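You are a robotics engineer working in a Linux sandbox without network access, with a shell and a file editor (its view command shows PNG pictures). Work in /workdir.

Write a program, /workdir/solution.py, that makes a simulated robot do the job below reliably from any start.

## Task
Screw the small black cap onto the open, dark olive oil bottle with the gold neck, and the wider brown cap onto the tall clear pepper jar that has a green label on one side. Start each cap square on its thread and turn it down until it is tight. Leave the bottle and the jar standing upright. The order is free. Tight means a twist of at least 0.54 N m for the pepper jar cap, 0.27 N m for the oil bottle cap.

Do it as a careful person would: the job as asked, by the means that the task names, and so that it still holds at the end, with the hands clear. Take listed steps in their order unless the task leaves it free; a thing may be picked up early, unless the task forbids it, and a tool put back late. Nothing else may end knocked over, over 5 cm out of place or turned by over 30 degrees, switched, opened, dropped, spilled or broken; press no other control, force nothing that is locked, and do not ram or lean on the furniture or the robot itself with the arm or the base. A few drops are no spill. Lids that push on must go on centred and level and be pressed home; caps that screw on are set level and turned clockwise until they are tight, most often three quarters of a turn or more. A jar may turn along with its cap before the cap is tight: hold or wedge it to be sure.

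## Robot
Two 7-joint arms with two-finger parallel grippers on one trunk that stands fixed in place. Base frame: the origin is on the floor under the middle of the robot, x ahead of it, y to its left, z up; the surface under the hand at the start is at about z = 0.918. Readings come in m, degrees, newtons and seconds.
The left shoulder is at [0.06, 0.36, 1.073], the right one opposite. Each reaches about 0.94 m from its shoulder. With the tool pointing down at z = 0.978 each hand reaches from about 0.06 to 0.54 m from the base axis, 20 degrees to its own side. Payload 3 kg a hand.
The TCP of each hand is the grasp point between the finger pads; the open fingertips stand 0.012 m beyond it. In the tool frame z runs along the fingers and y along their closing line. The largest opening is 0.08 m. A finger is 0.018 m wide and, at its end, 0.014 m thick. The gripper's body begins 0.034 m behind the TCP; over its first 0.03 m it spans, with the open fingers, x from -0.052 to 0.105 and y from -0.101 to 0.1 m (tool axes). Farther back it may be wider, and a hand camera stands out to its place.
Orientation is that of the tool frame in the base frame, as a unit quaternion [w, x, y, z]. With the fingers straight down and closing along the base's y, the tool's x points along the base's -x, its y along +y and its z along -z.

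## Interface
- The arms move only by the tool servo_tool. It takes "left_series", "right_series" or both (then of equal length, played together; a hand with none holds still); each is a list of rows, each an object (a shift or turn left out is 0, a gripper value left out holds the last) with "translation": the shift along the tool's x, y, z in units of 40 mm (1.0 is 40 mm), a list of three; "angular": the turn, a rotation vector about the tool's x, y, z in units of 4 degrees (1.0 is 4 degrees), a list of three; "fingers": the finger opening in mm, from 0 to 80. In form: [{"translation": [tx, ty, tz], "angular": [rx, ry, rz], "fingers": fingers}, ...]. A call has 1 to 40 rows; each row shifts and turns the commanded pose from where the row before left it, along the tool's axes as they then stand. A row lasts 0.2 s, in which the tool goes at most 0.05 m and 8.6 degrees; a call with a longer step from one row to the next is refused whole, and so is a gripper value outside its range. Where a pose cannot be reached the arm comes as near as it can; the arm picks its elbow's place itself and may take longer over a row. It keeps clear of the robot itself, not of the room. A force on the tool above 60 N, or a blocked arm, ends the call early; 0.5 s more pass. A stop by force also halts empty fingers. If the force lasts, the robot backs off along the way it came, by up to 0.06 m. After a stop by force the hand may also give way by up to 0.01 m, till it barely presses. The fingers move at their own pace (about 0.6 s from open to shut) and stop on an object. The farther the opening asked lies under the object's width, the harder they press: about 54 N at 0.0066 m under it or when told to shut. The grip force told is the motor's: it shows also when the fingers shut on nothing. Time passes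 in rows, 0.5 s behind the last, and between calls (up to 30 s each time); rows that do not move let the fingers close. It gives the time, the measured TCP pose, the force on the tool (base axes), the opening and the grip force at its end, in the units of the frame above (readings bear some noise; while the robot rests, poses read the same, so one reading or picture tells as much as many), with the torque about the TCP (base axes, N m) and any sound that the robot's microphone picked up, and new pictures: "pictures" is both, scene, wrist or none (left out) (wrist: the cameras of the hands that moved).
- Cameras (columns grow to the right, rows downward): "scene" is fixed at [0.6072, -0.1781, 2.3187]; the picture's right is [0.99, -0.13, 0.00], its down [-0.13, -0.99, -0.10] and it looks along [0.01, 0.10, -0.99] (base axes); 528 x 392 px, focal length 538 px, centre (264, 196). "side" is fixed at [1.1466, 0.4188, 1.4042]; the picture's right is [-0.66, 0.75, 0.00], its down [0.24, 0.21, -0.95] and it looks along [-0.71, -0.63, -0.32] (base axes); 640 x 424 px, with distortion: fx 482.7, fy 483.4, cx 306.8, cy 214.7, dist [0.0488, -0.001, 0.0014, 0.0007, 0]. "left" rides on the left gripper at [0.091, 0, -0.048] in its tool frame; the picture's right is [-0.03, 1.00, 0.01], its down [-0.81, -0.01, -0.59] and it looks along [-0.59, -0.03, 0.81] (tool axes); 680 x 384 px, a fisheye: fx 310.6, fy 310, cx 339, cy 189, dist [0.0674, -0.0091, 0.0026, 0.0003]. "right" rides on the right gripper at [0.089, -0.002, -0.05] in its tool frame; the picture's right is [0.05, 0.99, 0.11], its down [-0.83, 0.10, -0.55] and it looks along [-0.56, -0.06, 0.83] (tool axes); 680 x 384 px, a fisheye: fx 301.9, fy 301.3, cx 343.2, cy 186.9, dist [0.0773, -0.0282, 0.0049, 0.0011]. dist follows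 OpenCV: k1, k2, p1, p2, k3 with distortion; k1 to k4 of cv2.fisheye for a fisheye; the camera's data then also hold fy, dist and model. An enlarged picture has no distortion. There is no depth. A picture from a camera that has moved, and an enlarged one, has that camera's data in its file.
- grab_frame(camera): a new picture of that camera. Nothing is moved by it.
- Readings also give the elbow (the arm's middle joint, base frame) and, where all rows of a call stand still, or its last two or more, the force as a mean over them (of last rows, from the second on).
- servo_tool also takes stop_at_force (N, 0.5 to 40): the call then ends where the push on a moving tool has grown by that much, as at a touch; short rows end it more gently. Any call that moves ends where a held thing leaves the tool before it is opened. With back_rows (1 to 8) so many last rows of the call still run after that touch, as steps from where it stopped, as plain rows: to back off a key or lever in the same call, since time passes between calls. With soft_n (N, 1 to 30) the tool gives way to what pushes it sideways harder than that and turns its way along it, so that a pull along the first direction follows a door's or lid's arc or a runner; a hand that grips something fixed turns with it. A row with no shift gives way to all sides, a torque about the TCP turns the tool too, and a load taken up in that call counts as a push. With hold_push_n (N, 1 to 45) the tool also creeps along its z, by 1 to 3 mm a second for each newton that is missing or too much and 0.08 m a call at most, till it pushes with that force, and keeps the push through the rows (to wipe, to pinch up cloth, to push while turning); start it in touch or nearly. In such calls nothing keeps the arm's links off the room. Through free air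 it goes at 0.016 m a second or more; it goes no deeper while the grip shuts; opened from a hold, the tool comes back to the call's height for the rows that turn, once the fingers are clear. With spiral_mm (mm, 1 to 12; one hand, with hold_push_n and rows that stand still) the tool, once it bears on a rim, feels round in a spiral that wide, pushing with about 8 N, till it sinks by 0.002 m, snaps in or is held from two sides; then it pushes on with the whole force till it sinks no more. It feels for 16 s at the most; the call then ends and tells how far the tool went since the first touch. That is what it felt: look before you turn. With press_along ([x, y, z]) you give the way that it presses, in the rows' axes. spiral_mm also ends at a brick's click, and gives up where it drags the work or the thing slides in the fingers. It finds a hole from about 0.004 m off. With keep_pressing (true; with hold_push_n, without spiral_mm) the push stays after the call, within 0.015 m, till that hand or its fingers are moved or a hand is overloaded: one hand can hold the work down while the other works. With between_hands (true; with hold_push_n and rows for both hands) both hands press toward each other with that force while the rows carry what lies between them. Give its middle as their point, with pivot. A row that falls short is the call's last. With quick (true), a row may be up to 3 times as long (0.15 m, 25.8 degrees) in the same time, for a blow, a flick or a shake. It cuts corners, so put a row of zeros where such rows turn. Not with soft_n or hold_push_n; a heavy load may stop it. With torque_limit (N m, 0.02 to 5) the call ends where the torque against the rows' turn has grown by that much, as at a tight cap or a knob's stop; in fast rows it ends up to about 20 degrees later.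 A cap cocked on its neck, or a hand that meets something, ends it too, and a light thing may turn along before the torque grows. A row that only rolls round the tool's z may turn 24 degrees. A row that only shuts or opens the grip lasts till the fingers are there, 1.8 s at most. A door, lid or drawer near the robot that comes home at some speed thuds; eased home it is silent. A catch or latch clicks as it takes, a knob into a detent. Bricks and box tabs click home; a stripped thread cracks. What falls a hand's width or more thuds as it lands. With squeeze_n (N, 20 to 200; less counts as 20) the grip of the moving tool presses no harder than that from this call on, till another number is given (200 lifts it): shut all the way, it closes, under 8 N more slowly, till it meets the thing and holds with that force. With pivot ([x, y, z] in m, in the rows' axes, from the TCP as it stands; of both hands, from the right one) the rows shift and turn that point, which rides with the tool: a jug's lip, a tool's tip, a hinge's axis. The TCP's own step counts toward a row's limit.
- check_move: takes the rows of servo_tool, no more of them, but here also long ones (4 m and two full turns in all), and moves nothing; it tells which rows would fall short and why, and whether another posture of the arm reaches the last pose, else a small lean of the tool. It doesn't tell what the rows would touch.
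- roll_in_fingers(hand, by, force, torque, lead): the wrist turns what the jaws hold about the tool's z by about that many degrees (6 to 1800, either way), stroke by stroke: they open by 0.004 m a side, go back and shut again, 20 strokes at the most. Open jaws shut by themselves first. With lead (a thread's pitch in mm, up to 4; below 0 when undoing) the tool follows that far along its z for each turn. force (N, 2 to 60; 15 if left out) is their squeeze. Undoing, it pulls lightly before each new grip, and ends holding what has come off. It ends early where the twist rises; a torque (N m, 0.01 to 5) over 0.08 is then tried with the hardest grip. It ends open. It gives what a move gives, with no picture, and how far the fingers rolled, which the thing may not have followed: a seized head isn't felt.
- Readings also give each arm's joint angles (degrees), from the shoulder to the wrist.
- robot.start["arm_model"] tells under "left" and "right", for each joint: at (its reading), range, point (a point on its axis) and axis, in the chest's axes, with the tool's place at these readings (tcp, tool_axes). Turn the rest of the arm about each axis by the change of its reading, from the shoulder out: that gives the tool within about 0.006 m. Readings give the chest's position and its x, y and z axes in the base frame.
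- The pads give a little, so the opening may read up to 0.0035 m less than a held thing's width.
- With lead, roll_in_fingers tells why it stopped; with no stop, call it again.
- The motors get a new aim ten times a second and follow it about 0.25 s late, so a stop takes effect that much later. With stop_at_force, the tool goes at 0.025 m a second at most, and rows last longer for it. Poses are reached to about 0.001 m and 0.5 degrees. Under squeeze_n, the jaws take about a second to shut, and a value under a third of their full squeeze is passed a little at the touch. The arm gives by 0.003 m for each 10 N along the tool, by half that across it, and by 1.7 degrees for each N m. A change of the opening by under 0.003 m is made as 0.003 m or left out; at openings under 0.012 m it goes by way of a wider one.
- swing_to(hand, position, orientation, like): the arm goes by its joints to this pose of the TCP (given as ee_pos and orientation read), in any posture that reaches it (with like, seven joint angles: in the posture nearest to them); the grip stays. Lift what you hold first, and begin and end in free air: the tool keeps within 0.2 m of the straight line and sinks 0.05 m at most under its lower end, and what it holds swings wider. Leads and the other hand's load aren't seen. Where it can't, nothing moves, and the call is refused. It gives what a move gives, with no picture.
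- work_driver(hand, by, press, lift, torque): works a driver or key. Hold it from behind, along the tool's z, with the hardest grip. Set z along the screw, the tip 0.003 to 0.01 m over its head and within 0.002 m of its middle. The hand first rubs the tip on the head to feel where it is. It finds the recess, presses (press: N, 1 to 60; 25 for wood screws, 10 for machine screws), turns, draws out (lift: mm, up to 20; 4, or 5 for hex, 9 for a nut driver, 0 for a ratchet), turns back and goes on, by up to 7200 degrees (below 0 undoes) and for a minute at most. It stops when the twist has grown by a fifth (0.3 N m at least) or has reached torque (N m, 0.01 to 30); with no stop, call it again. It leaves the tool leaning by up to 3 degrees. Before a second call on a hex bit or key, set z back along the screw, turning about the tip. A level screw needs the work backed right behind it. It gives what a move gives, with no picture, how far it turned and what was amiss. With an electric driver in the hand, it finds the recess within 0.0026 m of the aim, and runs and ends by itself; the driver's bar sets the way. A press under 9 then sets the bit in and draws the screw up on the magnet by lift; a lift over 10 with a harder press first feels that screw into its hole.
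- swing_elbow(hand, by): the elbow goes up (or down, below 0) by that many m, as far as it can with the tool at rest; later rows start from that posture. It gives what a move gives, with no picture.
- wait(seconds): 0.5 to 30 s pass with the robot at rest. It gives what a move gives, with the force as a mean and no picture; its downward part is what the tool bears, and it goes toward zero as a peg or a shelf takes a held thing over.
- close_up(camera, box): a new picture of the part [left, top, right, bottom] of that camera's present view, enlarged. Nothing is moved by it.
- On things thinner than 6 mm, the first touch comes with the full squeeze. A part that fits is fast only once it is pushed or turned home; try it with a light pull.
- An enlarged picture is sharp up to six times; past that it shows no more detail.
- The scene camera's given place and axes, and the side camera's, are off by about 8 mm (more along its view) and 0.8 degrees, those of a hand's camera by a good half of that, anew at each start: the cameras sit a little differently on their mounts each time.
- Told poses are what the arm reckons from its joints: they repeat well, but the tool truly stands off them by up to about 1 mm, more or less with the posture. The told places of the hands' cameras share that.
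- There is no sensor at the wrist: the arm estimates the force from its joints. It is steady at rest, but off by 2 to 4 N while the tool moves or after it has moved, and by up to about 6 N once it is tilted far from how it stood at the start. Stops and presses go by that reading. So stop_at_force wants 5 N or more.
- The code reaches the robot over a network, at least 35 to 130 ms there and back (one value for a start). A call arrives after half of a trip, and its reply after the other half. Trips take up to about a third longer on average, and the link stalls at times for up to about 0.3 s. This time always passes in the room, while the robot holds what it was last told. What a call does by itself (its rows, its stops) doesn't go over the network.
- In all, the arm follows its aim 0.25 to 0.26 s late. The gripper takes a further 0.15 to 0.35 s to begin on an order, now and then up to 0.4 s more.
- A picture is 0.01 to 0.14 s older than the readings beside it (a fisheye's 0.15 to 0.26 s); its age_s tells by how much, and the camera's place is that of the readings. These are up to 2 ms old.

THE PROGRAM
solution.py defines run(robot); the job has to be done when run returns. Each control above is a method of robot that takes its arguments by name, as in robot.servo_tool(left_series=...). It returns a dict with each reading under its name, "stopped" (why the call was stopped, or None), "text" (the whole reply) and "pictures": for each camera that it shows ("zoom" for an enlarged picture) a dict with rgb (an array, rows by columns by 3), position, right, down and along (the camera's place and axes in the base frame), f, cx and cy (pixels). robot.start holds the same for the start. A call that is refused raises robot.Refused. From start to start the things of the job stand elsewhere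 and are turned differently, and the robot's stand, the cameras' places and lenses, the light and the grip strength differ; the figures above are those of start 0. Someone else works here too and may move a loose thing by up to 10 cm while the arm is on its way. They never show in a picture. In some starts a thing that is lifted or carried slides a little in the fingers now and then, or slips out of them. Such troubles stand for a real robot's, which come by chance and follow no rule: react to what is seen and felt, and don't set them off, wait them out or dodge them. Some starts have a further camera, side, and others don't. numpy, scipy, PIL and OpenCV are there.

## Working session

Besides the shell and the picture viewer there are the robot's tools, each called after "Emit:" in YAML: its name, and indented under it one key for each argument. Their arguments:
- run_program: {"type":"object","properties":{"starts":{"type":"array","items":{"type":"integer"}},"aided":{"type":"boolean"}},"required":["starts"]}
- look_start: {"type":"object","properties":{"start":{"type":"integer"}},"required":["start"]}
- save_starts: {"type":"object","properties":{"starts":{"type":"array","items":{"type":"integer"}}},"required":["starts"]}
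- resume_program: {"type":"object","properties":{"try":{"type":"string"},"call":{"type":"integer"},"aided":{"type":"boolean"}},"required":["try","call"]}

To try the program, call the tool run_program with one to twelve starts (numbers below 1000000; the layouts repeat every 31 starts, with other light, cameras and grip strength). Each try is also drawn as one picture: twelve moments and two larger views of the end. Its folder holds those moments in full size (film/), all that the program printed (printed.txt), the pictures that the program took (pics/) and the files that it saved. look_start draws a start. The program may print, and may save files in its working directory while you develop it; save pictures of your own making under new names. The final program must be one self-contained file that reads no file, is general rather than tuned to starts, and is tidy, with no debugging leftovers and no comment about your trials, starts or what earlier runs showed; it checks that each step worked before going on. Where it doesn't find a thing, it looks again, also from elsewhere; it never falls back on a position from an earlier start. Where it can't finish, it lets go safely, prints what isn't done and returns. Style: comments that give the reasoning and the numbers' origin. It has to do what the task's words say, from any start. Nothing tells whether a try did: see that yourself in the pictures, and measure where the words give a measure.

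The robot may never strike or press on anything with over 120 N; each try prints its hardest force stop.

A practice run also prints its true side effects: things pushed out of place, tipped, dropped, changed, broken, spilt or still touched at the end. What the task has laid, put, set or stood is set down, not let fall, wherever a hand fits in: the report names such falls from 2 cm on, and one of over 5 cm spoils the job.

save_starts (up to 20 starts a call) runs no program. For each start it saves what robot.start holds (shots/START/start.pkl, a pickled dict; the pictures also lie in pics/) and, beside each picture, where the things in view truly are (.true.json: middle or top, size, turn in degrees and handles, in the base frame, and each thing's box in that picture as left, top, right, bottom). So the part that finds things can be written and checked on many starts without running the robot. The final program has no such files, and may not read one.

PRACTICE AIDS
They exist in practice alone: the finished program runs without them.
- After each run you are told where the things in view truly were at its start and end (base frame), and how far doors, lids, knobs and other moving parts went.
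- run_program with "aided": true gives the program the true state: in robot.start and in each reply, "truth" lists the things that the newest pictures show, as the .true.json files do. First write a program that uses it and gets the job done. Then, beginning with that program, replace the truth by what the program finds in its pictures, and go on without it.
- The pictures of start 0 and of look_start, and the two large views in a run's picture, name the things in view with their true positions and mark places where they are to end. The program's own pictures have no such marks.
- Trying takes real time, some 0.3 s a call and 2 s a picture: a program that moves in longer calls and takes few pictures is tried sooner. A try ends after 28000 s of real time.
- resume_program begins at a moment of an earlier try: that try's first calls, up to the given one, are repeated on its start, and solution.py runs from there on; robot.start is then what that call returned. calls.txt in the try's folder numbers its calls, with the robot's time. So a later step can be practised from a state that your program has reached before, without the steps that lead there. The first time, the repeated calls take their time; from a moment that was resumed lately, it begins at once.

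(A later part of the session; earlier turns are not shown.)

```bash
cd /workdir && cat src/50_plan.py src/60_rig.py
```

```text
# ---------------------------------------------------------------------------------------------
# Planning.  A cost of 0 is a move with room to spare, about 5 one that barely goes.
# ---------------------------------------------------------------------------------------------

STAND_OFF = 0.08  # from here the whole thing is in the camera's view and the fingers are clear of it
CAP_RISE = 0.028  # caps come and go straight down and up: 18 mm of thread, and 10 mm of air
REST = np.array([-10.0, -38, 0, 102, 0, 104, -10])  # hand high and drawn back, on its own side
RESTING = {hand: body(hand, REST) for hand in HANDS}
JOINT_WEIGHT = np.array([1, 1, 0.8, 0.8, 0.4, 0.4, 0.2])  # about how far each joint moves the hand
LIFTS = SLIDE + np.array([0.005, 0.03, 0.055, 0.13])  # over nothing, caps, a board, food


class Options:
    """Ways for one arm to do a step, as columns of equal length."""

    def __init__(self, **columns):
        vars(self).update(columns)

    def __len__(self):
        return len(self.cost)

    def __getitem__(self, rows):
        return Options(**{name: column[rows] for name, column in vars(self).items()})

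    def best(self, count, per_pose=1):
        """The cheapest that are possible; only a few for each pose, so that they differ."""
        order = np.lexsort((self.cost, self.pose))
        rank = np.arange(len(order)) - np.searchsorted(self.pose[order], self.pose[order])
        kept = self[order[(rank < per_pose) & np.isfinite(self.cost[order])]]
        return kept[np.argsort(kept.cost)[:count]]


def pinch(share):
    """The cost of having only that share of a comfortable margin; under a seventh it is no go."""
    return np.where(share > 1 / 7, 1 / np.clip(share, 1 / 7, 1) - 1, np.inf)


def apart(one, other):
    """The least gap between two bodies of spheres; the first may be a batch."""
    gaps = cdist(one[0].reshape(-1, 3), other[0]) - other[1]
    return (gaps.min(1).reshape(one[0].shape[:-1]) - one[1]).min(-1)


def cheapest(entries):
    return min(entries, key=lambda entry: entry[0], default=(np.inf, None))


class Planner:
    def __init__(self, room):
        self.room = room

    def leeway(self, hand, q, gap, but=()):
        """The least clearance, as a share of 25 mm for the hand and of 50 mm for the arm.  The other
        arm is taken to be at rest; if its name is in `but`, only its shoulder counts."""
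        centres, radii = body(hand, q, gap)
        finger, of_hand = np.arange(len(radii)) < FINGER_SPHERES, FINGER_SPHERES + len(HAND_SPHERES)
        # Fingers have to come down to the caps and reach round things; they do it by feel.
        gaps = np.min([self.room.distance(centres, but, trim=0.01 * finger),
                       centres[..., 2] - self.room.counter + 0.005 + 0.02 * finger,
                       norm(centres[..., :2] - MAST) - 0.015], 0) - radii
        other = [part[[-2, -1] if OTHER[hand] in but else OUTER_SPHERES] for part in RESTING[OTHER[hand]]]
        upper_arm = norm(centres[..., :of_hand, None, :] - centres[..., None, [-4, -3], :]).min(-1) - 0.07
        stand = centres[..., :of_hand, 0] - 0.14  # the arms' feet reach this far forward
        own = np.minimum(upper_arm, stand) - radii[:of_hand]
        return np.min([np.minimum(gaps[..., :of_hand], own).min(-1) / 0.025, apart((centres, radii), other) / 0.04,
                       gaps[..., of_hand:-2].min(-1) / 0.05], 0)  # the last two, the shoulder, stay put

    def trace(self, hand, q, poses, gap, but):
        """Postures along a straight-line move through the poses, and the worst cost up to each."""
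        path, costs = [], []
        for tcp, tool in poses:
            before, (q, miss) = q, follow(hand, q, tcp, tool)
            cost = pinch(self.leeway(hand, q, gap, but)) + pinch(slack(q) / 20)
            smooth = (miss < 0.001) & (abs(q - before).max(-1) < 35)  # more: it is near a singularity
            path.append(q)
            costs.append(np.where(smooth, cost, np.inf))
        return np.stack(path, 1), np.maximum.accumulate(np.stack(costs, 1), 1)

    def grasps(self, hand, things, grips, yaws, pitches, gap, rise=0.0, but=()):
        """Ways to close on things[0], each with the posture at its stand-off (entry)."""
        grip, yaw, pitch, flip = (a.ravel() for a in np.meshgrid(range(len(grips)), yaws, pitches, (1, -1)))
        height, short, width = things[0].size * np.array(grips)[grip].T
        tool = tool_axes(yaw, pitch, flip)
        offset = height[:, None] * UP - short[:, None] * heading(yaw)
        spheres = (things[0].pos + offset)[:, None] + HAND_SPHERES[:, :3] @ np.swapaxes(tool, 1, 2)
        fits = np.all([(thing.distance(spheres) > HAND_SPHERES[:, 3]).all(1) for thing in things], 0)
        fits &= (self.room.distance(spheres, things) > HAND_SPHERES[:, 3]).all(1)
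        found = Options(hand=np.full(len(yaw), hand), pose=np.arange(len(yaw)), yaw=yaw, pitch=pitch, flip=flip,
                        tool=tool, offset=offset, width=width, rise=np.full(len(yaw), rise),
                        away=rise * UP - (STAND_OFF - rise) * tool[..., 2])[fits]
        index, q = postures(hand, things[0].pos + found.offset, found.tool)
        found = found[index]
        crossing = np.maximum(links(hand, q)[2] @ (0, MIRROR[hand][1], 0) + 0.1, 0)  # of the wrist
        found.q, found.cost = q, 2 * crossing + norm((q - REST) * JOINT_WEIGHT) / 250
        found.cost = found.cost + pinch(self.leeway(hand, q, gap, [*things, *but])) + pinch(slack(q) / 20)
        found = found.best(500, per_pose=4)
        tcp = things[0].pos + found.offset
        path, costs = self.trace(hand, found.q, [(tcp + share * found.away, found.tool) for share in (0.4, 1)],
                                 gap, [*things, *but])
        found.entry, found.cost = path[:, -1], found.cost + costs[:, -1] / 2
        return found.best(500, per_pose=4)

    def cap_grasps(self, hand, things, but=()):
        """The fingertips (12 mm beyond the TCP, 9 mm to each side) stay 2.5 mm above the cap's lower
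        edge.  Leaning grasps reach farther but hold less of the cap."""
        cap = things[0]
        found = self.grasps(hand, things, [(0.016, 0, 2 * cap.radius / cap.size)], np.arange(0, 360, 15.0),
                            (90, 80, 70, 60, 50), cap.opening, CAP_RISE, but)
        found.offset[:, 2] = abs(found.tool[:, 2]) @ (0.009, 0, 0.012) + 0.0025
        found.cost = found.cost + (90 - found.pitch) / 30
        return found

    def vessel_grasps(self, hand, vessel, grips, pitches):
        yaws = vessel.yaw + np.arange(0, 360, 90) if vessel.square else np.arange(0, 360, 15.0)
        return self.grasps(hand, vessel.parts(), grips, yaws, pitches, 0.08)

    def capping(self, vessel):
        """Cost, and the pick and the seat; they lean alike, so that the cap stays level."""
        pairs = []
        for hand in HANDS:
            picks = self.cap_grasps(hand, [vessel.cap])
            with vessel.imagined(vessel.pos, vessel.yaw, capped=True):
                seats = self.cap_grasps(hand, [vessel.cap, vessel])
            total = np.where((picks.pitch * picks.flip)[:, None] == seats.pitch * seats.flip,
                             picks.cost[:, None] + seats.cost, np.inf)
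            if total.size:
                pick, seat = np.unravel_index(total.argmin(), total.shape)
                pairs.append((total.min(), (picks[pick], seats[seat])))
        return cheapest(pairs)

    def placing(self, things):
        """Cost and the pose in which the hand that has the cap things[0] brings it, level, to its pos."""
        held = things[0].grasp
        found = self.cap_grasps(held.hand, things)
        return cheapest((grasp.cost, grasp) for grasp in found[found.pitch * found.flip == held.pitch * held.flip])

    def laying(self, cap):
        """Move the held cap's pos to the nearest free spot that it can be laid at; gives the pose."""
        room = self.room
        free = np.minimum(room.bare, room.distance(room.cells, [cap]) - 0.04) > cap.radius + 0.02
        rating = np.where(free, norm(room.cells - cap.pos), np.inf)
        while rating.min() < 0.5:
            cap.pos = room.cells.reshape(-1, 3)[rating.argmin()]
            cost, grasp = self.placing([cap])
            if cost < 4:
                return grasp
            rating[norm(room.cells - cap.pos) < 0.06] = np.inf
        raise Trouble(f"no room to lay the {cap.name} down")

    def strokes(self, hand, vessel):
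        """Grasps on the seated cap, each with the stroke (in steps of 20 degrees) that pays best."""
        things = [vessel.cap, vessel]
        found = self.cap_grasps(hand, things, [OTHER[hand]]).best(300, per_pose=2)
        turns = np.arange(20.0, 121, 20)
        poses = [(vessel.cap.pos + found.offset, tool_axes(found.yaw - turn, found.pitch, found.flip))
                 for turn in turns]
        found.path, costs = self.trace(hand, found.q, poses, vessel.cap.opening, things + [OTHER[hand]])
        costs = costs + 60 / turns
        found.stroke, found.cost = turns[costs.argmin(1)], found.cost + costs.min(1)
        return found.best(60)

    def holds(self, hand, vessel):
        return self.vessel_grasps(hand, vessel, vessel.body_grips, (5, 15, 25)).best(30)

    def steadying(self, hand, vessel, other):
        """Cost, and the hold that keeps clear of the other arm as it stands."""
        return cheapest((hold.cost + pinch(apart(body(hand, hold.q), other) / 0.03), hold)
                        for hold in self.holds(hand, vessel))

    def tightening(self, vessel):
        """Cost, and the hold and the strokes that go together without the arms meeting."""
        pairs = []
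        for hand in HANDS:
            holds = self.holds(hand, vessel)
            turns = self.strokes(OTHER[hand], vessel) if len(holds) else []
            if not len(turns):
                continue
            swept = body(OTHER[hand], np.hstack([turns.entry[:, None], turns.q[:, None], turns.path]),
                         vessel.cap.opening)
            used = np.arange(-1, turns.path.shape[1] + 1) * 20 <= turns.stroke[:, None]
            for hold in holds:
                if hold.cost + turns.cost[0] < cheapest(pairs)[0]:
                    gaps = np.where(used, apart(swept, body(hand, hold.q)), 1).min(1)
                    total = hold.cost + turns.cost + pinch(gaps / 0.03)
                    pairs.append((total.min(), (hold, turns[total.argmin()])))
        return cheapest(pairs)

    def work(self, vessel, to_beat=np.inf):
        """The cost of what is left to do on the vessel where it stands."""
        cost = 0 if vessel.capped else self.capping(vessel)[0]
        with vessel.imagined(vessel.pos, vessel.yaw, capped=True):
            return cost if vessel.tight or cost >= to_beat else cost + self.tightening(vessel)[0]

    def lifts(self, vessel):
        """Grasps to carry the vessel by; hung from its neck it keeps itself upright."""
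        found = {hand: self.vessel_grasps(hand, vessel, vessel.lifting_grips(), (90, 75, 60, 45, 30, 15, 5))
                 for hand in HANDS}
        for grasps in found.values():
            grasps.cost = grasps.cost + 2 * (grasps.offset[:, 2] < 0.16)
        return {hand: grasps.best(200, per_pose=3) for hand, grasps in found.items() if len(grasps)}

    def carrying(self, vessel, lifts, way, lift, yaws):
        """Cost, and the grasp that takes the vessel along the way and leaves it at one of those
        yaws; with none given, it turns about as the arm does."""
        best = []
        for hand, found in lifts.items():
            swing = np.diff(bearing(way[[0, -1]] - SHOULDER * MIRROR[hand]))
            turns = wrap(np.subtract(yaws, vessel.yaw) if yaws else swing + (0, -40, 40))
            found = found[np.tile(np.arange(len(found)), len(turns))]
            found.turn = np.repeat(turns, len(found) // len(turns))
            poses = carried(found, way, lift)
            end, tool = poses[-1][0] - lift * UP, poses[-1][1]
            poses += [(end - back * tool[..., 2], tool) for back in (0, 0.4 * STAND_OFF, STAND_OFF)]
            path, costs = self.trace(hand, found.q, poses, 0.08, vessel.parts())
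            found.exit, total = path[:, -1], found.cost / 2 + costs[:, -1] + abs(found.turn) / 200
            best.append((total.min(), found[total.argmin()]))
        return cheapest(best)

    def moving(self, vessel, wish, to_beat=np.inf):
        """Cost (with the work there) and the carry to one of the free cells that `wish` rates lowest."""
        room, lifts, best, work = self.room, self.lifts(vessel), (to_beat, None), {}
        free = np.minimum(room.bare + 0.01, room.distance(room.cells, vessel.parts())) > vessel.radius + 0.02
        for lift in LIFTS if lifts else ():
            toll, way = room.ways(vessel, lift)
            rating = np.where(free & (toll < 1000), wish + toll, np.inf)
            for _ in range(20):
                cell = np.unravel_index(rating.argmin(), rating.shape)
                place = room.cells[cell]
                fixed = 4 + 30 * lift + toll[cell] / 2  # 4 for the risk of any carrying, there and back
                if rating[cell] == np.inf or fixed + 2 > best[0]:
                    break
                rating[norm(room.cells - place) < 0.045] = np.inf
                for turn in (0, -30, 30) if vessel.square else (0,):
                    if (cell, turn) not in work:
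                        with vessel.imagined(place, vessel.yaw + turn, vessel.capped):
                            work[cell, turn] = self.work(vessel, best[0] - fixed - 1)
                    if fixed + work[cell, turn] < best[0]:
                        yaws = [vessel.yaw + turn] if vessel.square else None
                        cost, grasp = self.carrying(vessel, lifts, way(place), lift, yaws)
                        best = cheapest([best, (fixed + work[cell, turn] + cost, (grasp, way(place), lift))])
                if best[0] < fixed + 4:  # no other spot could be much better
                    return best
        return best

    def fetching(self, vessel):
        """Cost of finishing the vessel, and the carry to a better spot (None: it can stay)."""
        here = self.work(vessel)
        if here < 7:
            return here, None
        # One hand has to point down there (0.72 m at most), the other sideways (0.9 m); the palms
        # need 0.15 m all round, and so does the hand that fetches the cap.
        cells = self.room.cells
        near, far = np.sort([norm((cells - SHOULDER * MIRROR[hand])[..., :2]) for hand in HANDS], 0)
        lacks = [near - 0.66, far - 0.8, 0.45 - cells[..., 0], 0.13 - norm(cells - vessel.cap.pos),
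                 0.19 - self.room.distance(cells + 0.17 * UP, vessel.parts())]
        return self.moving(vessel, 20 * np.maximum(lacks, 0).sum(0), here)

    def parking(self, vessel, other):
        """Cost and the carry that takes a finished vessel well out of the other one's way."""
        cells = self.room.cells
        lacks = [0.35 - norm(cells - place) for place in (other.pos, other.cap.pos)]
        return self.moving(vessel, 20 * np.maximum(lacks, 0).sum(0))

    def returning(self, vessel):
        """Cost and the carry home.  That is the tight end, so the carry is planned from there and
        turned round.  Where room is short there, it takes some of the 5 cm and 30 degrees allowed."""
        (home, yaw), now, now_yaw, best = vessel.home, vessel.pos, vessel.yaw, []
        for off, turn in ((0.015, 0), (0.03, 0), (0.03, -15), (0.03, 15)):
            places = home + off * np.vstack([(0, 0, 0), unit(now - home), heading(np.arange(0, 360, 30.0))])
            gaps = self.room.distance(places + 0.015 * UP, vessel.parts(), trim=0.01) - vessel.radius
            for number in dict.fromkeys((np.minimum(gaps, 0.04).argmax(), 0, 1)):
                if gaps[number] < 0.003 or cheapest(best)[0] < 3 + 200 * (off - 0.015):
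                    continue
                with vessel.imagined(places[number], yaw + turn, vessel.capped):
                    lifts = self.lifts(vessel)
                    for lift in LIFTS:
                        toll, way = self.room.ways(vessel, lift, now)
                        fixed = 30 * lift + toll[self.room.cell(now)] / 2
                        if fixed < min(500, cheapest(best)[0]):
                            cost, grasp = self.carrying(vessel, lifts, way(now), lift, [now_yaw])
                            best.append((fixed + cost, (grasp, way(now)[::-1], lift)))
        cost, carry = cheapest(best)
        if cost < np.inf:
            grasp = carry[0]
            grasp.yaw, grasp.turn, grasp.entry = grasp.yaw + grasp.turn, -grasp.turn, grasp.exit
            grasp.offset, grasp.away = (turned(v, UP, -grasp.turn) for v in (grasp.offset, grasp.away))
            grasp.tool = tool_axes(grasp.yaw, grasp.pitch, grasp.flip)
        return cost, carry

    def route(self, hand, start, goal, gap, other, held):
        """Postures between which the arm can swing straight (in its joints) from start to goal:
        the cheapest chain through random postures, with steps checked only when they are wanted."""
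        def margin(q):
            shares = [self.leeway(hand, q, gap, held + [OTHER[hand]]), apart(body(hand, q, gap), other) / 0.03]
            shares += [(self.room.distance(tool_pose(hand, q)[0], held) - cap.radius) / 0.025 for cap in held]
            return np.min(shares, 0)

        def cost(q):
            share = margin(q) + excuse * np.maximum(1 - norm((q - start) * JOINT_WEIGHT) / 15, 0)
            return pinch(share) + np.maximum(2 - share, 0)

        excuse = max(0.3 - margin(start[None])[0], 0)  # the arm may leave a place that is too tight
        random = np.random.default_rng(0)
        for spread in (15, 35, 25):
            mix = random.dirichlet((0.5, 0.5, 0.5), 1500) @ np.array([start, goal, REST])
            nodes = np.clip(mix + random.normal(0, spread, mix.shape) * random.random((1500, 1)), LOW + 8, HIGH - 8)
            nodes = np.vstack([start, goal, nodes[cost(nodes) < 1][:150]])
            length = cdist(nodes * JOINT_WEIGHT, nodes * JOINT_WEIGHT)
            tolls = np.full(length.shape, np.nan)
            for guess in 1.6 * 1.01 ** np.arange(500):  # for unchecked steps; it grows, so the search ends
                total, before = dijkstra(10 + length * np.where(np.isnan(tolls), guess, tolls), indices=0,
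                                         return_predecessors=True)
                if total[1] == np.inf:
                    break
                chain = [1]
                while chain[0]:
                    chain.insert(0, before[chain[0]])
                fresh = [(a, b) for a, b in zip(chain, chain[1:]) if np.isnan(tolls[a, b])]
                if not fresh:
                    return nodes[chain]
                for a, b in fresh:
                    between = np.linspace(nodes[a], nodes[b], 4 + int(length[a, b] / 1.2))[1:-1]
                    tolls[a, b] = tolls[b, a] = 1 + 3 * cost(between).mean()
        raise Trouble(f"no clear way for the {hand} arm")


def carried(grasp, way, lift):
    """Poses of a hand that raises what it grasps and takes it along the way, turning it evenly."""
    count = max(len(way), 2 + int(np.max(abs(grasp.turn)) / 12))
    poses = []
    for share in np.linspace(0, 1, count):
        place = interp1d(np.linspace(0, 1, len(way)), way, axis=0)(share) + lift * UP
        poses.append((place + turned(grasp.offset, UP, share * grasp.turn),
                      tool_axes(grasp.yaw + share * grasp.turn, grasp.pitch, grasp.flip)))
    return poses


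# ---------------------------------------------------------------------------------------------
# The robot
# ---------------------------------------------------------------------------------------------

class Rig:
    """The robot's controls in terms of poses in the room, with its latest readings."""

    def __init__(self, robot):
        self.robot, self.now = robot, dict(robot.start)
        self.mounts = {hand: np.zeros(6) for hand in HANDS}

    def call(self, control, **arguments):
        try:
            self.now.update(getattr(self.robot, control)(**arguments))
        except self.robot.Refused as refusal:
            raise Trouble(f"{control} was refused: {refusal}") from refusal
        return self.now["stopped"]

    def read(self, hand, name):
        return np.array(self.now[f"{hand}_{name}"], float)

    def pose(self, hand):
        return self.read(hand, "ee_pos"), Rotation.from_quat(np.roll(self.read(hand, "orientation"), -1)).as_matrix()

    def body(self, hand):
        return body(hand, self.read(hand, "joint angles"), self.read(hand, "finger_gap"))

    def twist(self, hand, axis):
        """The torque between this hand and the other, about the upright through the point `axis`."""
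        own, other = (self.read(arm, "torque") + np.cross(self.read(arm, "ee_pos") - axis, self.read(arm, "ft_force"))
                      for arm in (hand, OTHER[hand]))
        return (own - other)[2] / 2

    def view(self, hand, arms):
        """The hand's newest picture, without the parts that those arms cover."""
        view = View(self.now["pictures"][hand], hand, self.pose(hand))
        view.remount(self.mounts[hand])
        for arm in arms:
            view.hide(*self.body(arm))
        return view

    def fresh_view(self, hand):
        self.call("wait", seconds=0.5)  # a picture is up to 0.26 s old: it must be of the arm at rest
        self.call("grab_frame", camera=hand)
        return self.view(hand, [hand])

    @staticmethod
    def row_count(start, end, step, turn):
        angle = np.degrees(Rotation.from_matrix(start[1].T @ end[1]).magnitude())
        return 1 + int(max(norm(end[0] - start[0]) / step, angle / turn))

    @staticmethod
    def rows(start, end, count):
        """servo_tool's rows (40 mm and 4 degrees a unit, in tool axes) for one straight move."""
        turn = Rotation.from_matrix(start[1].T @ end[1]).as_rotvec() / count
        return [{"translation": ((end[0] - start[0]) @ start[1] @ Rotation.from_rotvec(k * turn).as_matrix()
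                                 / count / 0.04).tolist(),
                 "angular": (np.degrees(turn) / 4).tolist()} for k in range(count)]

    def move(self, hand, *poses, step=0.015, turn=6.0, **stops):
        """Go straight through the poses, by so much a row; tells whether one of `stops` ended it."""
        rows = []
        for leg in zip((self.pose(hand),) + poses, poses):
            rows += self.rows(*leg, self.row_count(*leg, step, turn))
        for first in range(0, len(rows), 40):
            if self.call("servo_tool", **{f"{hand}_series": rows[first:first + 40]}, **stops):
                if stops:
                    return True
                raise Trouble(f"the {hand} arm was stopped: {self.now['stopped']}")
        if norm(self.pose(hand)[0] - poses[-1][0]) > 0.01:
            raise Trouble(f"the {hand} arm fell short")
        return False

    def shift(self, hand, by, **options):
        tcp, tool = self.pose(hand)
        return self.move(hand, (tcp + by, tool), **options)

    def swing(self, hand, route):
        """In legs short enough that swing_to has no need to leave the straight way in the joints."""
        for start, end in zip(route, route[1:]):
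            stations = np.linspace(start, end, 2 + int(norm((end - start) * JOINT_WEIGHT) / 35))
            for before, q in zip(stations, stations[1:]):
                tcp, tool = tool_pose(hand, q)
                try:
                    self.call("swing_to", hand=hand, position=tcp.tolist(), like=q.tolist(),
                              orientation=np.roll(Rotation.from_matrix(tool).as_quat(), 1).tolist())
                except Trouble:  # refused: the same way by rows, with the elbow left to the robot
                    self.move(hand, *zip(*tool_pose(hand, np.linspace(before, q, 6)[1:])))
                if self.now["stopped"]:
                    raise Trouble(f"the {hand} arm was stopped: {self.now['stopped']}")

    def fingers(self, hand, opening):
        self.call("servo_tool", **{f"{hand}_series": [{"fingers": 1000 * opening}]})

    def holds(self, hand, width):
        """The pads give 3.5 mm, and the jar's two widths are 4 mm either side of their mean."""
        return abs(self.read(hand, "finger_gap") - width) < 0.008 and self.read(hand, "gripper_force") > 10
```

```bash
cd /workdir && cat src/20_arm.py src/40_room.py src/37_calibrate.py; ls runs | tail -20; cat dev/ends.py dev/pl.sh dev/trace.py dev/ed.py
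```

```text
# ---------------------------------------------------------------------------------------------
# The arms.  Lengths and ranges are those of robot.start["arm_model"]; the left arm is the mirror
# image of the right one.
# ---------------------------------------------------------------------------------------------

UPPER_ARM, ELBOW_OFFSET, FOREARM, WRIST_OFFSET, WRIST_TO_TCP = 0.316, 0.0825, 0.384, 0.088, 0.2071
LOW = np.array([-164.0, -99, -164, 36, -164, -33, -209])  # at 27 the elbow would be stretched
HIGH = np.array([164.0, 99, 164, 174, 164, 179, 119])
MIRROR = {"left": np.array([1.0, -1, 1]), "right": np.ones(3)}
SHOULDER = np.array([0.06, -0.36, 1.073])
MAST = np.array([-0.155, 0.0])  # the post between the arms, as the side camera shows it

# Spheres (x, y, z, radius) round the hand in tool axes, from the data sheet and side pictures.
HAND_SPHERES = np.array(
    [(0, y, -0.053, 0.023) for y in (-0.082, -0.055, -0.028, 0, 0.028, 0.055, 0.082)]  # palm
    + [(0, y, -0.082, 0.033) for y in (-0.075, -0.038, 0, 0.038, 0.075)]  # housing
    + [(-0.038, 0, -0.074, 0.021), (-0.038, 0, -0.095, 0.021)]  # box on its back
    + [(0.091, 0, -0.056, 0.026), (0.06, 0, -0.085, 0.016)]  # camera and its stalk
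    + [(0, y, -0.122, 0.036) for y in (-0.058, 0.058)]  # grip and plug on the flange
    + [(0, 0, z, 0.051) for z in (-0.135, -0.17, -0.205, -0.245)])  # last link
FINGER_SPHERES = 4  # these come first in body()
OUTER_SPHERES = np.r_[0, 2, 11, 15, 18, 22:41]  # those of body() that another arm would meet first


def links(hand, q):
    """Joint axes, elbow, wrist, TCP and tool axes for the postures q."""
    a1 = np.broadcast_to(UP, q.shape[:-1] + (3,))
    axes = [a1, heading(q[..., 0] + 90)]
    for joint in range(1, 6):
        axes.append(turned(axes[-2], axes[-1], q[..., joint]))
    _, _, a3, a4, a5, a6, z = axes
    elbow = SHOULDER + UPPER_ARM * a3 + ELBOW_OFFSET * np.cross(a4, a3)
    wrist = elbow - ELBOW_OFFSET * np.cross(a4, a5) + FOREARM * a5
    back = np.cross(a6, z)
    tcp = wrist - WRIST_OFFSET * back + WRIST_TO_TCP * z
    m = MIRROR[hand]
    x, z = turned(back, z, q[..., 6]) * m, z * m
    return np.stack(axes, -2) * m, elbow * m, wrist * m, tcp * m, np.stack([x, np.cross(z, x), z], -1)


def tool_pose(hand, q):
    return links(hand, q)[3:]


def body(hand, q, gap=0.08):
    """Centres and radii of spheres that cover fingers, hand and arm, in that order."""
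    axes, elbow, wrist, tcp, tool = links(hand, q)
    _, a2, a3, a4, a5, side, _ = np.moveaxis(axes, -2, 0)  # the forearm bows out along the sixth axis
    shoulder = SHOULDER * MIRROR[hand]
    fingers = [(0, s * (gap / 2 + y), z, r) for s in (-1, 1)
               for y, z, r in ((0.007, 0.002, 0.012), (0.016, -0.021, 0.015))]
    local = np.vstack([fingers, HAND_SPHERES])
    arm = [(wrist, 0.058), (wrist + 0.075 * side, 0.06),
           ((wrist + tcp - WRIST_TO_TCP * tool[..., 2]) / 2, 0.055)]
    arm += [(wrist - along * a5 + out * side, r) for along, out, r in
            ((0.07, 0.08, 0.05), (0.13, 0.07, 0.045), (0.19, 0.03, 0.06), (0.25, 0, 0.062), (0.31, 0, 0.065))]
    arm += [(elbow + out * a4, 0.068) for out in (-0.05, 0.05)]
    arm += [(shoulder + along * a3, 0.07) for along in (0.27, 0.19, 0.11)]
    arm += [(shoulder + out * a2, 0.07) for out in (-0.06, 0.06)]
    centres = np.concatenate([tcp[..., None, :] + local[:, :3] @ np.swapaxes(tool, -1, -2),
                              np.stack([c for c, _ in arm], -2)], -2)
    return centres, np.r_[local[:, 3], [r for _, r in arm]]


def postures(hand, tcp, tool, step=8):
    """All postures for n poses, with the last joint in steps: (index of the pose, angles).

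    The last joint's angle fixes the wrist, its distance fixes the elbow's bend, and the rest
    follows in closed form, with two branches at the wrist and two at the shoulder.
    """
    m = MIRROR[hand]
    index, q7 = (a.ravel() for a in np.meshgrid(np.arange(len(tool)), np.arange(LOW[6] + 3, HIGH[6], step)))
    z = (tool[..., 2] * m)[index]
    back = turned((tool[..., 0] * m)[index], z, -q7)
    wrist = np.broadcast_to(tcp * m, (len(tool), 3))[index] - SHOULDER - WRIST_TO_TCP * z + WRIST_OFFSET * back
    upper, fore = np.hypot(UPPER_ARM, ELBOW_OFFSET), np.hypot(FOREARM, ELBOW_OFFSET)
    near = (norm(wrist) < upper + fore) & (norm(wrist) > 0.2)
    index, q7, z, back, wrist = (a[near] for a in (index, q7, z, back, wrist))
    span, a6 = norm(wrist), np.cross(z, back)
    kinks = np.arctan2(ELBOW_OFFSET, [UPPER_ARM, FOREARM])
    q4 = np.pi - np.arccos((upper ** 2 + fore ** 2 - span ** 2) / (2 * upper * fore)) + kinks.sum()
    cone = np.arccos((fore ** 2 + span ** 2 - upper ** 2) / (2 * fore * span)) + kinks[1]
    u, v = -dot(wrist, back), dot(wrist, z)
    ratio = span * np.cos(cone) / np.hypot(u, v)
    found = []
    for wrist_branch, shoulder_branch in itertools.product((1, -1), repeat=2):
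        q6 = np.arctan2(u, v) + wrist_branch * np.arccos(np.clip(ratio, -1, 1))
        a5 = turned(z, a6, -np.degrees(q6))
        a4 = unit(np.cross(wrist, a5))
        a3 = turned(a5, a4, -np.degrees(q4))
        q1 = bearing(shoulder_branch * a3)
        a2 = heading(q1 + 90)
        rest = vec(shoulder_branch * np.arccos(np.clip(a3[:, 2], -1, 1)),
                   np.arctan2(dot(np.cross(a2, a4), a3), dot(a2, a4)), q4,
                   np.arctan2(dot(np.cross(a4, a6), a5), dot(a4, a6)), q6)
        q = np.c_[q1, wrap(np.degrees(rest)), q7]
        ok = (abs(ratio) <= 1) & (slack(q) > 0)
        found.append((index[ok], q[ok]))
    return tuple(np.concatenate(part) for part in zip(*found))


def slack(q):
    """Degrees that are left to the nearest end of a joint's range."""
    return np.minimum(q - LOW, HIGH - q).min(-1)


def follow(hand, q, tcp, tool):
    """The posture in which a short straight move from q to a pose ends, and by how much it misses.

    servo_tool moves the joints about as little as it can, so this takes least-squares steps too.
    """
    handed = MIRROR[hand][1]
    shoulder = SHOULDER * MIRROR[hand]
    for last in (False, False, False, True):
        axes, elbow, wrist, now, now_tool = links(hand, q)
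        twist = np.cross(now_tool, tool, axis=-2).sum(-1) / 2
        if last:
            return q, norm(tcp - now) + 0.1 * norm(twist)
        levers = np.stack([now - shoulder] * 3 + [now - elbow, now - wrist, now - wrist, 0 * now], -2)
        jacobian = handed * np.concatenate([np.cross(axes, levers), axes], -1)
        error = np.concatenate([tcp - now, twist], -1)[..., None]
        step = jacobian @ np.linalg.solve(np.swapaxes(jacobian, -1, -2) @ jacobian + 1e-5 * np.eye(6), error)
        q = q + np.clip(np.degrees(step[..., 0]), -20, 20)


# ---------------------------------------------------------------------------------------------
# The room.  Its surfaces are too plain for ordinary stereo, but their edges can be matched.
# ---------------------------------------------------------------------------------------------

COUNTER = 0.918  # its rough height from the data sheet; the true one is measured


def shading(view):
    return np.log(cv2.GaussianBlur(view.rgb.astype(np.float32), (0, 0), 1.0) + 30)


def edge_field(view):
    """For each pixel the way (in the room) in which it gets brighter, with length 1 on an edge and
    0 off it; and rays and ways of the edge pixels alone."""
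    gx, gy = (cv2.Sobel(shading(view), -1, *order) / 8 for order in ((1, 0), (0, 1)))
    channel = (gx ** 2 + gy ** 2).argmax(-1)[..., None]
    gx, gy = (np.take_along_axis(g, channel, -1) for g in (gx, gy))
    steep = np.hypot(gx, gy)[..., 0]
    rays = view.rays(vec(*np.indices(steep.shape)[::-1])).astype(np.float32)
    ways = unit(gx * np.gradient(rays, axis=1) + gy * np.gradient(rays, axis=0))
    crest = (steep / (cv2.dilate(steep, np.ones((5, 5))) + 0.006)) ** 2  # 0.006: the grain's share
    field = np.dstack([ways * crest[..., None], np.ones_like(steep)]) * view.free[..., None]
    edges = cv2.Canny(np.int16(gx * 4000), np.int16(gy * 4000), 50, 100, L2gradient=True) * view.free > 250
    return field, rays[edges], ways[edges]


def edge_points(views):
    """Points on the room's edges: along each edge pixel's ray, the depth at which the nine nearest
    views show an edge that runs the same way."""
    fields = [edge_field(view) for view in views]
    depths = 1 / np.linspace(1 / 1.3, 1 / 0.16, 240, dtype=np.float32)  # steps of about a pixel

    def match(view, rays, ways):
        ray, depth = np.nonzero(abs(view.pos[2] + rays[:, 2:] * depths - 1.05) < 0.3)
        points, way = np.float32(view.pos) + rays[ray] * depths[depth, None], ways[ray]
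        agree, seen = np.zeros((2, len(ray)), np.float32)
        for other in np.argsort([norm(v.pos - view.pos) for v in views])[1:10]:
            shown = sample(fields[other][0], views[other].project(points))
            agree += np.maximum(dot(shown[:, :3], way), 0) ** 2
            seen += shown[:, 3]
        score = np.zeros((len(rays), len(depths)), np.float32)
        score[ray, depth] = agree / (seen + 2)
        best = score.argmax(1)
        rival = np.where(abs(np.arange(len(depths)) - best[:, None]) > 5, score, 0).max(1)
        sure = score.max(1) > np.maximum(0.13, rival / 0.7)
        return view.pos + rays[sure] * depths[best[sure], None]

    found, finders = [np.zeros((0, 3))], []
    for number, (_, rays, ways) in enumerate(fields):
        for first in range(0, len(rays), 3000):  # every third pixel, in lots that take little memory
            found.append(match(views[number], rays[first:first + 3000:3], ways[first:first + 3000:3]))
            finders += [number] * len(found[-1])
    points = np.vstack(found)
    # Chance matches scatter: keep what four views put within 12 mm.
    _, near = cKDTree(points).query(points, 24, distance_upper_bound=0.012)
    return points[(np.diff(np.sort(np.r_[finders, -1][near]), prepend=-1) > 0).sum(1) >= 4]


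def solid(points, views):
    """The points without the ghosts that parallel lines make.  No view may show a plain patch where
    a high point is; a low one may be hidden behind something plain in some.  Lone specks go too."""
    seen = plain = 0
    for view in views:
        rough = cv2.morphologyEx(shading(view), cv2.MORPH_GRADIENT, np.ones((7, 7))).max(-1)
        shown = sample(np.dstack([view.free, view.free * (rough < 0.08)]), view.project(points))
        seen, plain = seen + shown[:, 0], plain + shown[:, 1]
    points = points[plain < 0.5 + seen * np.interp(points[:, 2] - COUNTER, (0.13, 0.24), (0.3, 0))]
    return points[cKDTree(points).query(points, [20])[0][:, 0] < 0.05]


class Room:
    """What stands on the counter, as a map of heights, and where the counter is bare."""
    CELL = 0.01
    CELLS = vec(*np.mgrid[0:130, -100:100], 0) * CELL  # all that the arms can reach

    def __init__(self, views, points, counter, things):
        self.counter, self.things = counter, things
        self.cells = self.CELLS + counter * UP
        points = solid(points[np.min([thing.distance(points) for thing in things], 0) > 0.02], views)
        points = points[(points[:, 2] > counter - 0.03) & (abs(points[:, :2] - (0.72, 0)) < (0.56, 0.98)).all(1)]
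        tops = np.full(self.cells.shape[:2], -1.0)
        np.maximum.at(tops, self.cell(points), points[:, 2] - counter)
        self.heights = np.where(tops > 0.02, tops, 0)  # lower points are the counter's own edges
        # A glass lid shows only its rim, so what a rim encloses is taken to be a dome.
        inside, rim = ndimage.distance_transform_edt(self.heights == 0, self.CELL, return_indices=True)
        enclosed = ndimage.binary_fill_holes(self.heights > 0.06) & (self.heights[tuple(rim)] < 0.12)
        self.heights = np.where(enclosed, self.heights[tuple(rim)] + inside / 2, self.heights)
        levels = np.arange(62) * self.CELL
        self.gaps = ndimage.distance_transform_edt((levels > self.heights[..., None] + self.CELL / 2)
                                                   | (self.heights == 0)[..., None], self.CELL)
        # Bare counter has the colour that lies round the things, and no edge parts it from them.
        shown = np.array([sample(view.soft, view.project(self.cells)) for view in views])
        shown = np.ma.masked_where(np.repeat(shown[..., 3:] < 0.99, 3, -1), np.log(shown[..., :3] + 10))
        beside = np.min([norm(self.cells - thing.pos) for thing in things], 0) < 0.15
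        beside &= ndimage.distance_transform_edt(self.heights == 0) > 3
        change = np.ma.median(shown - np.ma.median(shown[:, beside], 1)[:, None, None], 0).filled(9)
        plain = (abs(change.mean(-1)) < 0.4) & (np.ptp(change, axis=-1) < 0.14)
        patches, _ = ndimage.label(plain & (ndimage.distance_transform_edt(tops < -0.5) > 1.5))
        bare = np.isin(patches, patches[beside & (patches > 0)])
        self.bare = ndimage.distance_transform_edt(bare, self.CELL)  # how far it goes on all round

    def cell(self, points):
        return tuple(np.round((points - self.cells[0, 0])[..., :2].T / self.CELL).astype(int))

    def distance(self, points, but=(), trim=0):
        """From the points to whatever stands on the counter.  Edge points scatter, which makes
        what is on the map about 10 mm too thick; `trim` takes that off."""
        gaps = ndimage.map_coordinates(self.gaps, np.moveaxis(points - self.cells[0, 0], -1, 0) / self.CELL,
                                       order=1, mode="nearest")
        return np.min([gaps + trim] + [thing.distance(points) for thing in self.things if thing not in but], 0)

    def ways(self, vessel, lift, *ends):
        """The cost of carrying the vessel to each cell with its foot that high, and a function that
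        gives the way to a place.  Ways keep off what is higher, and more so off what the hand could
        strike; only next to the start and to `ends` may they be as tight as it is there."""
        heights = self.heights.copy()
        for thing in self.things:
            if thing is not vessel and not (thing is vessel.cap and vessel.capped):
                under = norm((self.cells - thing.pos)[..., :2]) < thing.radius
                heights[under] = np.maximum(heights[under], thing.height)
        gap = ndimage.distance_transform_edt(heights < lift - SLIDE, self.CELL) - vessel.radius
        tall = ndimage.distance_transform_edt(heights < lift + 0.18, self.CELL)
        start = self.cell(vessel.pos)
        toll = 1 + (0.025 / np.maximum(gap, 0.004)) ** 2 + (0.1 / np.maximum(tall, 0.02)) ** 2
        least = np.min([np.minimum(gap[self.cell(end)] - 0.004 + norm(self.cells - end) / 5, 0.006)
                        for end in (vessel.pos, *ends)], 0)
        toll = np.where(gap < least, 1e6, toll).ravel()
        number = np.arange(toll.size).reshape(gap.shape)
        steps = [step for step in itertools.product((-1, 0, 1), repeat=2) if any(step)]
        source = np.tile(number[1:-1, 1:-1].ravel(), 8)
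        target = np.concatenate([np.roll(number, step, (0, 1))[1:-1, 1:-1].ravel() for step in steps])
        length = np.repeat(norm(np.array(steps)) * self.CELL, len(source) // 8)
        graph = sparse.csr_matrix((toll[target] * length, (source, target)), (toll.size,) * 2)
        cost, before = dijkstra(graph, indices=number[start], return_predecessors=True)

        def way(place):
            chain = [number[self.cell(place)]]
            while before[chain[-1]] >= 0:
                chain.append(before[chain[-1]])
            points = np.vstack([vessel.pos, self.cells.reshape(-1, 3)[chain[-2:0:-1]], place])
            middle = ndimage.gaussian_filter1d(points, 1.5, axis=0, mode="nearest")[2:-2:3]
            return np.vstack([vessel.pos, middle, place])

        return cost.reshape(gap.shape), way


# ---------------------------------------------------------------------------------------------
# Calibration
# ---------------------------------------------------------------------------------------------

class Pads(Thing):
    """The dark pads of the wide open fingers, in the tool frame: outer edge, rear edge and tip."""

    def __init__(self):
        super().__init__("finger pads", (0.0091, 0.0495, 0, 0.0097))

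    def outline(self, eye):
        (x, y, _, tip), rear = self.solids[0], -0.0049
        return np.vstack([part for s in (1, -1) for part in (
            line((x, s * y, rear + 0.001), (x, s * y, tip - 0.001), (0, -s, 0), DARK, 6),
            line((x - 0.003, s * y, rear), (0.001 - x, s * y, rear), (0, -s, 0), DARK, 6),
            line((x, s * 0.042, tip), (x, s * y, tip), -UP, DARK, 4))])


def calibrate(views):
    """Find how both cameras truly sit on their hands, and correct the views by it.

    The arm's poses are good to 1 mm but the mounts only to 5 mm and 0.5 degrees.  Rays to the
    same feature from two poses must meet, which fixes each camera's turn and, roughly, its place;
    the finger pads in its pictures then fix the place to 0.2 mm.
    """
    sift = cv2.SIFT_create(1500, contrastThreshold=0.015)
    found = []
    for view in views:
        grey = cv2.cvtColor(view.rgb, cv2.COLOR_RGB2GRAY)
        mask = cv2.erode((view.free > 0.9).astype(np.uint8), np.ones((9, 9)))
        keys, codes = sift.detectAndCompute(np.sqrt(grey * 255.0).astype(np.uint8), mask)
        # SIFT doubles the picture first, which shifts its key points by a quarter pixel.
        found.append((view.local_rays(np.array([k.pt for k in keys]).reshape(-1, 2) - 0.25), codes))
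    pairs = []
    for (i, (rays_i, codes_i)), (j, (rays_j, codes_j)) in itertools.combinations(enumerate(found), 2):
        if min(len(rays_i), len(rays_j)) > 2 and norm(views[i].pos - views[j].pos) > 0.04:
            pairs += [(i, j, rays_i[m.queryIdx], rays_j[m.trainIdx])
                      for m, second in cv2.BFMatcher().knnMatch(codes_i, codes_j, 2)
                      if m.distance < 0.75 * second.distance]
    if len(pairs) < 100:
        raise Trouble("the hand cameras show too little to be calibrated")
    first, second, ray_a, ray_b = map(np.array, zip(*pairs))

    def meet(mounts):
        for view in views:
            view.remount(mounts.reshape(2, 6)[HANDS.index(view.hand)])
        pos, axes = np.array([v.pos for v in views]), np.array([v.axes for v in views])
        a, b = dot(axes[first], ray_a[:, None]), dot(axes[second], ray_b[:, None])
        base, n = pos[second] - pos[first], np.cross(a, b)
        miss = dot(base, n) / np.hypot(norm(np.cross(base, a)), norm(np.cross(base, b)))
        depth = dot(np.cross(base, b), n) / (dot(n, n) + 1e-12)
        return miss, depth

    def costs(mounts):
        miss = meet(mounts)[0][good] / scale
        off = [view.pos + view.axes @ tcps[view.hand] - view.hand_pose[0] for view in views if view.hand in tcps]
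        return np.r_[miss / (1 + miss ** 2) ** 0.25, mounts / spread, np.ravel(off) / 5e-5]

    spread = np.tile([0.005] * 3 + [0.008] * 3, 2)
    mounts, tcps = np.zeros(12), {}  # tcps: where each camera sees its TCP, in its own axes
    for scale in (0.008, 0.003, 0.001, 0.001):  # radians; a pixel is about 0.003
        miss, depth = meet(mounts)
        good = (abs(miss) < 4 * scale) & (depth > 0.08)
        for hand in HANDS if scale < 0.002 else ():
            own = [view.in_tool_frame() for view in views if view.hand == hand]
            tcp, _, share = Pads().fit(own, np.zeros(3), 0, 0.01)
            if share > 0.6:
                tcps[hand] = np.mean([(tcp - view.pos) @ view.axes for view in own], 0)
        mounts = least_squares(costs, mounts, x_scale=spread).x
    meet(mounts)
    return dict(zip(HANDS, mounts.reshape(2, 6)))


060_start352
061_start352
062_start124
062_start181
062_start239
062_start315
062_start468
062_start591
062_start746
062_start903
063_start1241
063_start2177
063_start3420
063_start4662
063_start5903
063_start7144
063_start8385
063_start9627
064_start4662
065_start4662
import sys,glob
from PIL import Image, ImageDraw
R=sorted(glob.glob(f'/workdir/runs/{sys.argv[1]}_start*'))
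im=Image.new('RGB',(1920,300*((len(R)+1)//2)))
for i,r in enumerate(R):
    a=Image.open(r+'/film.png').convert('RGB'); a=a.crop((0,a.height-400,a.width,a.height)).resize((960,300),Image.LANCZOS); ImageDraw.Draw(a).text((2,2),r.split('start')[-1],fill=(255,255,0)); im.paste(a,(960*(i%2),300*(i//2)))
im.save('/tmp/m.png')
ls /workdir/runs/$1/pics/*.png | xargs -n1 basename | sed 's/.png//' | awk -F_ '{a[$1]=a[$1] substr($2,1,1)} END{for(k in a) print k a[k]}' | sort | sed 's/.*lr$/./' | tr '\n' ' '; echo


# ======================= DEV ONLY =======================
import pickle, time, traceback, os
np.set_printoptions(precision=4, suppress=True, linewidth=200)
_LOG = open('log.txt', 'w'); _T0 = time.time(); _TRUTH = {}; _N = [0]; _FITS = []; _RIG = []
_NAMES = {'oil bottle': 'olive oil bottle', 'pepper jar': 'pepper jar', 'black cap': 'oil bottle cap', 'brown cap': 'pepper jar cap'}
def _log(*a): print('%4.0f' % (time.time() - _T0), *a, file=_LOG, flush=True)
_call = Rig.call
def _call2(self, control, **a):
    _RIG[:] = [self]
    r = _call(self, control, **a); _N[0] += 1
    if control == 'grab_frame' or a.get('pictures'):
        _TRUTH.clear()
        for t in self.now.get('truth', []): _TRUTH[t['name']] = t
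    if control in ('servo_tool', 'swing_to'):
        h = a.get('hand') or ('left' if 'left_series' in a else 'right'); o = OTHER[h]
        extra = [l for l in self.now['text'].split('\n') if not l.startswith(('left', 'right', 't:', 'chest'))]
        _log('  #%d t%.0f' % (_N[0], self.now['t']), control[:5], h[0], len(a.get(h + '_series', [])), {k: round(v, 2) for k, v in a.items() if k in ('stop_at_force', 'torque_limit')} or '',
             self.read(h, 'ee_pos'), 'yaw %.1f' % bearing(self.pose(h)[1][:, 1]), 'F', self.now[h + '_ft_force'], 'Tz', self.now[h + '_torque'][2], 'oF', self.now[o + '_ft_force'], 'oTz', self.now[o + '_torque'][2],
             'gap', self.now[h + '_finger_gap'], self.now[h + '_gripper_force'],
             'dq %.0f' % abs(self.read(h, 'joint angles') - a['like']).max() if 'like' in a else '', self.read(h, 'joint angles').round().tolist() if r and 'blocked' in r else '', r or '', ' '.join(extra)[:200])
    return r
Rig.call = _call2
_vinit = View.__init__
def _vinit2(self, picture, *a): _vinit(self, picture, *a); self.picture = picture
View.__init__ = _vinit2
def _pack(v): return dict(picture={k: x for k, x in v.picture.items() if k != 'rgb'}, hand=v.hand, pose=v.hand_pose, png=cv2.imencode('.png', np.dstack([v.rgb, np.uint8(v.free * 255 + .5)]))[1])
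_cal = calibrate
def calibrate(views):
    m = _cal(views); _log('mounts', m)
    pickle.dump(dict(views=[_pack(v) for v in views], mounts=m), open('survey%d.pkl' % _N[0], 'wb'))
    return m
_fit = Thing.fit; _depth = [0]
def _err(self, r):
    t = _TRUTH.get(_NAMES.get(self.name))
    return '' if not t else 'ERR %s yaw %.1f tilt %s' % (((r[0] - np.r_[t['centre'][:2], t['foot_top_z'][0]]) * 1000).round(1), wrap(r[1] - t['yaw']), t['tilt'])
def _fit2(self, views, pos, yaw, *a, **k):
    r = _fit(self, views, pos, yaw, *a, **k)
    if not _depth[0]:
        _log('fit', self.name, len(views), r[0], 'moved', ((r[0] - pos) * 1000).round(1), 'yaw %.1f share %.2f' % r[1:3], _err(self, r))
        if len(views) < 5:
            _FITS.append(dict(name=self.name, view=_pack(views[-1]), mount=_RIG[0].mounts[views[-1].hand], pos=pos, yaw=yaw, out=r, truth=dict(_TRUTH), n=_N[0], pose=_RIG[0].pose(views[-1].hand), gap=_RIG[0].read(views[-1].hand, 'finger_gap')))
    return r
Thing.fit = _fit2
_locate = Thing.locate
def _locate2(self, *a, **k):
    _depth[0] += 1; r = _locate(self, *a, **k); _depth[0] -= 1
    _log('locate', self.name, r[0], 'yaw %.1f share %.2f' % r[1:3], _err(self, r)); return r
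Thing.locate = _locate2
_risen = Thing.risen
def _risen2(self, view, pos, rises):
    _depth[0] += 1; r = _risen(self, view, pos, rises); sh = self.fit([view], r, self.yaw, .0003)[2]; _depth[0] -= 1
    _log('fit risen', self.name, r, 'moved', ((r - pos) * 1000).round(1), 'share %.2f' % sh, _err(self, (r, self.yaw)))
    _FITS.append(dict(name=self.name, view=_pack(view), mount=_RIG[0].mounts[view.hand], pos=pos, yaw=self.yaw, out=(r, self.yaw, sh), truth=dict(_TRUTH), n=_N[0], pose=_RIG[0].pose(view.hand), gap=_RIG[0].read(view.hand, 'finger_gap')))
    return r
Thing.risen = _risen2
def _g(o): return '[%s y%.0f p%.0f f%d h%.3f c%.1f %s]' % (o.hand[0], wrap(o.yaw), o.pitch, o.flip, o.offset[2], o.cost, getattr(o, 'stroke', '')) if isinstance(o, Options) else getattr(o, 'name', o if np.ndim(o) == 0 else o[-1])
def _wrap(name):
    f = getattr(Job, name)
    def g(self, *a, **k):
        _log('==', name.upper(), *[_g(x) for x in a]); r = f(self, *a, **k)
        if name == 'survey': pickle.dump((self.planner.room.heights, self.planner.room.bare, self.planner.room.counter, [(t.pos, t.yaw) for t in self.planner.room.things]), open('room%d.pkl' % _N[0], 'wb'))
        return r
    setattr(Job, name, g)
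for _n in ('survey', 'take', 'carry', 'seat', 'tighten', 'make_room', 'withdraw', 'lay_down'): _wrap(_n)
_tinit = Trouble.__init__
def _tinit2(self, *a): _tinit(self, *a); _log('!! TROUBLE', *a)
Trouble.__init__ = _tinit2
_print = print
def print(*a, **k):
    if 'file' not in k: _log('>>', *a)
    if 'file' in k or not str(a[0]).startswith('stroke'): _print(*a, **k)
_run = run
def run(robot):
    try: _run(robot)
    except Exception: print(traceback.format_exc()[-900:])
    pickle.dump(_FITS, open('fits.pkl', 'wb')); print('calls', _N[0], 'real %.0f' % (time.time() - _T0))
def sub(name,*pairs):
    p='/workdir/src/'+name; s=open(p).read()
    for old,new in zip(pairs[::2],pairs[1::2]):
        if isinstance(old,tuple): i=s.index(old[0]); old=s[i:s.index(old[1],i)]
        assert s.count(old)==1,(name,old[:60],s.count(old)); s=s.replace(old,new)
    open(p,'w').write(s)
```

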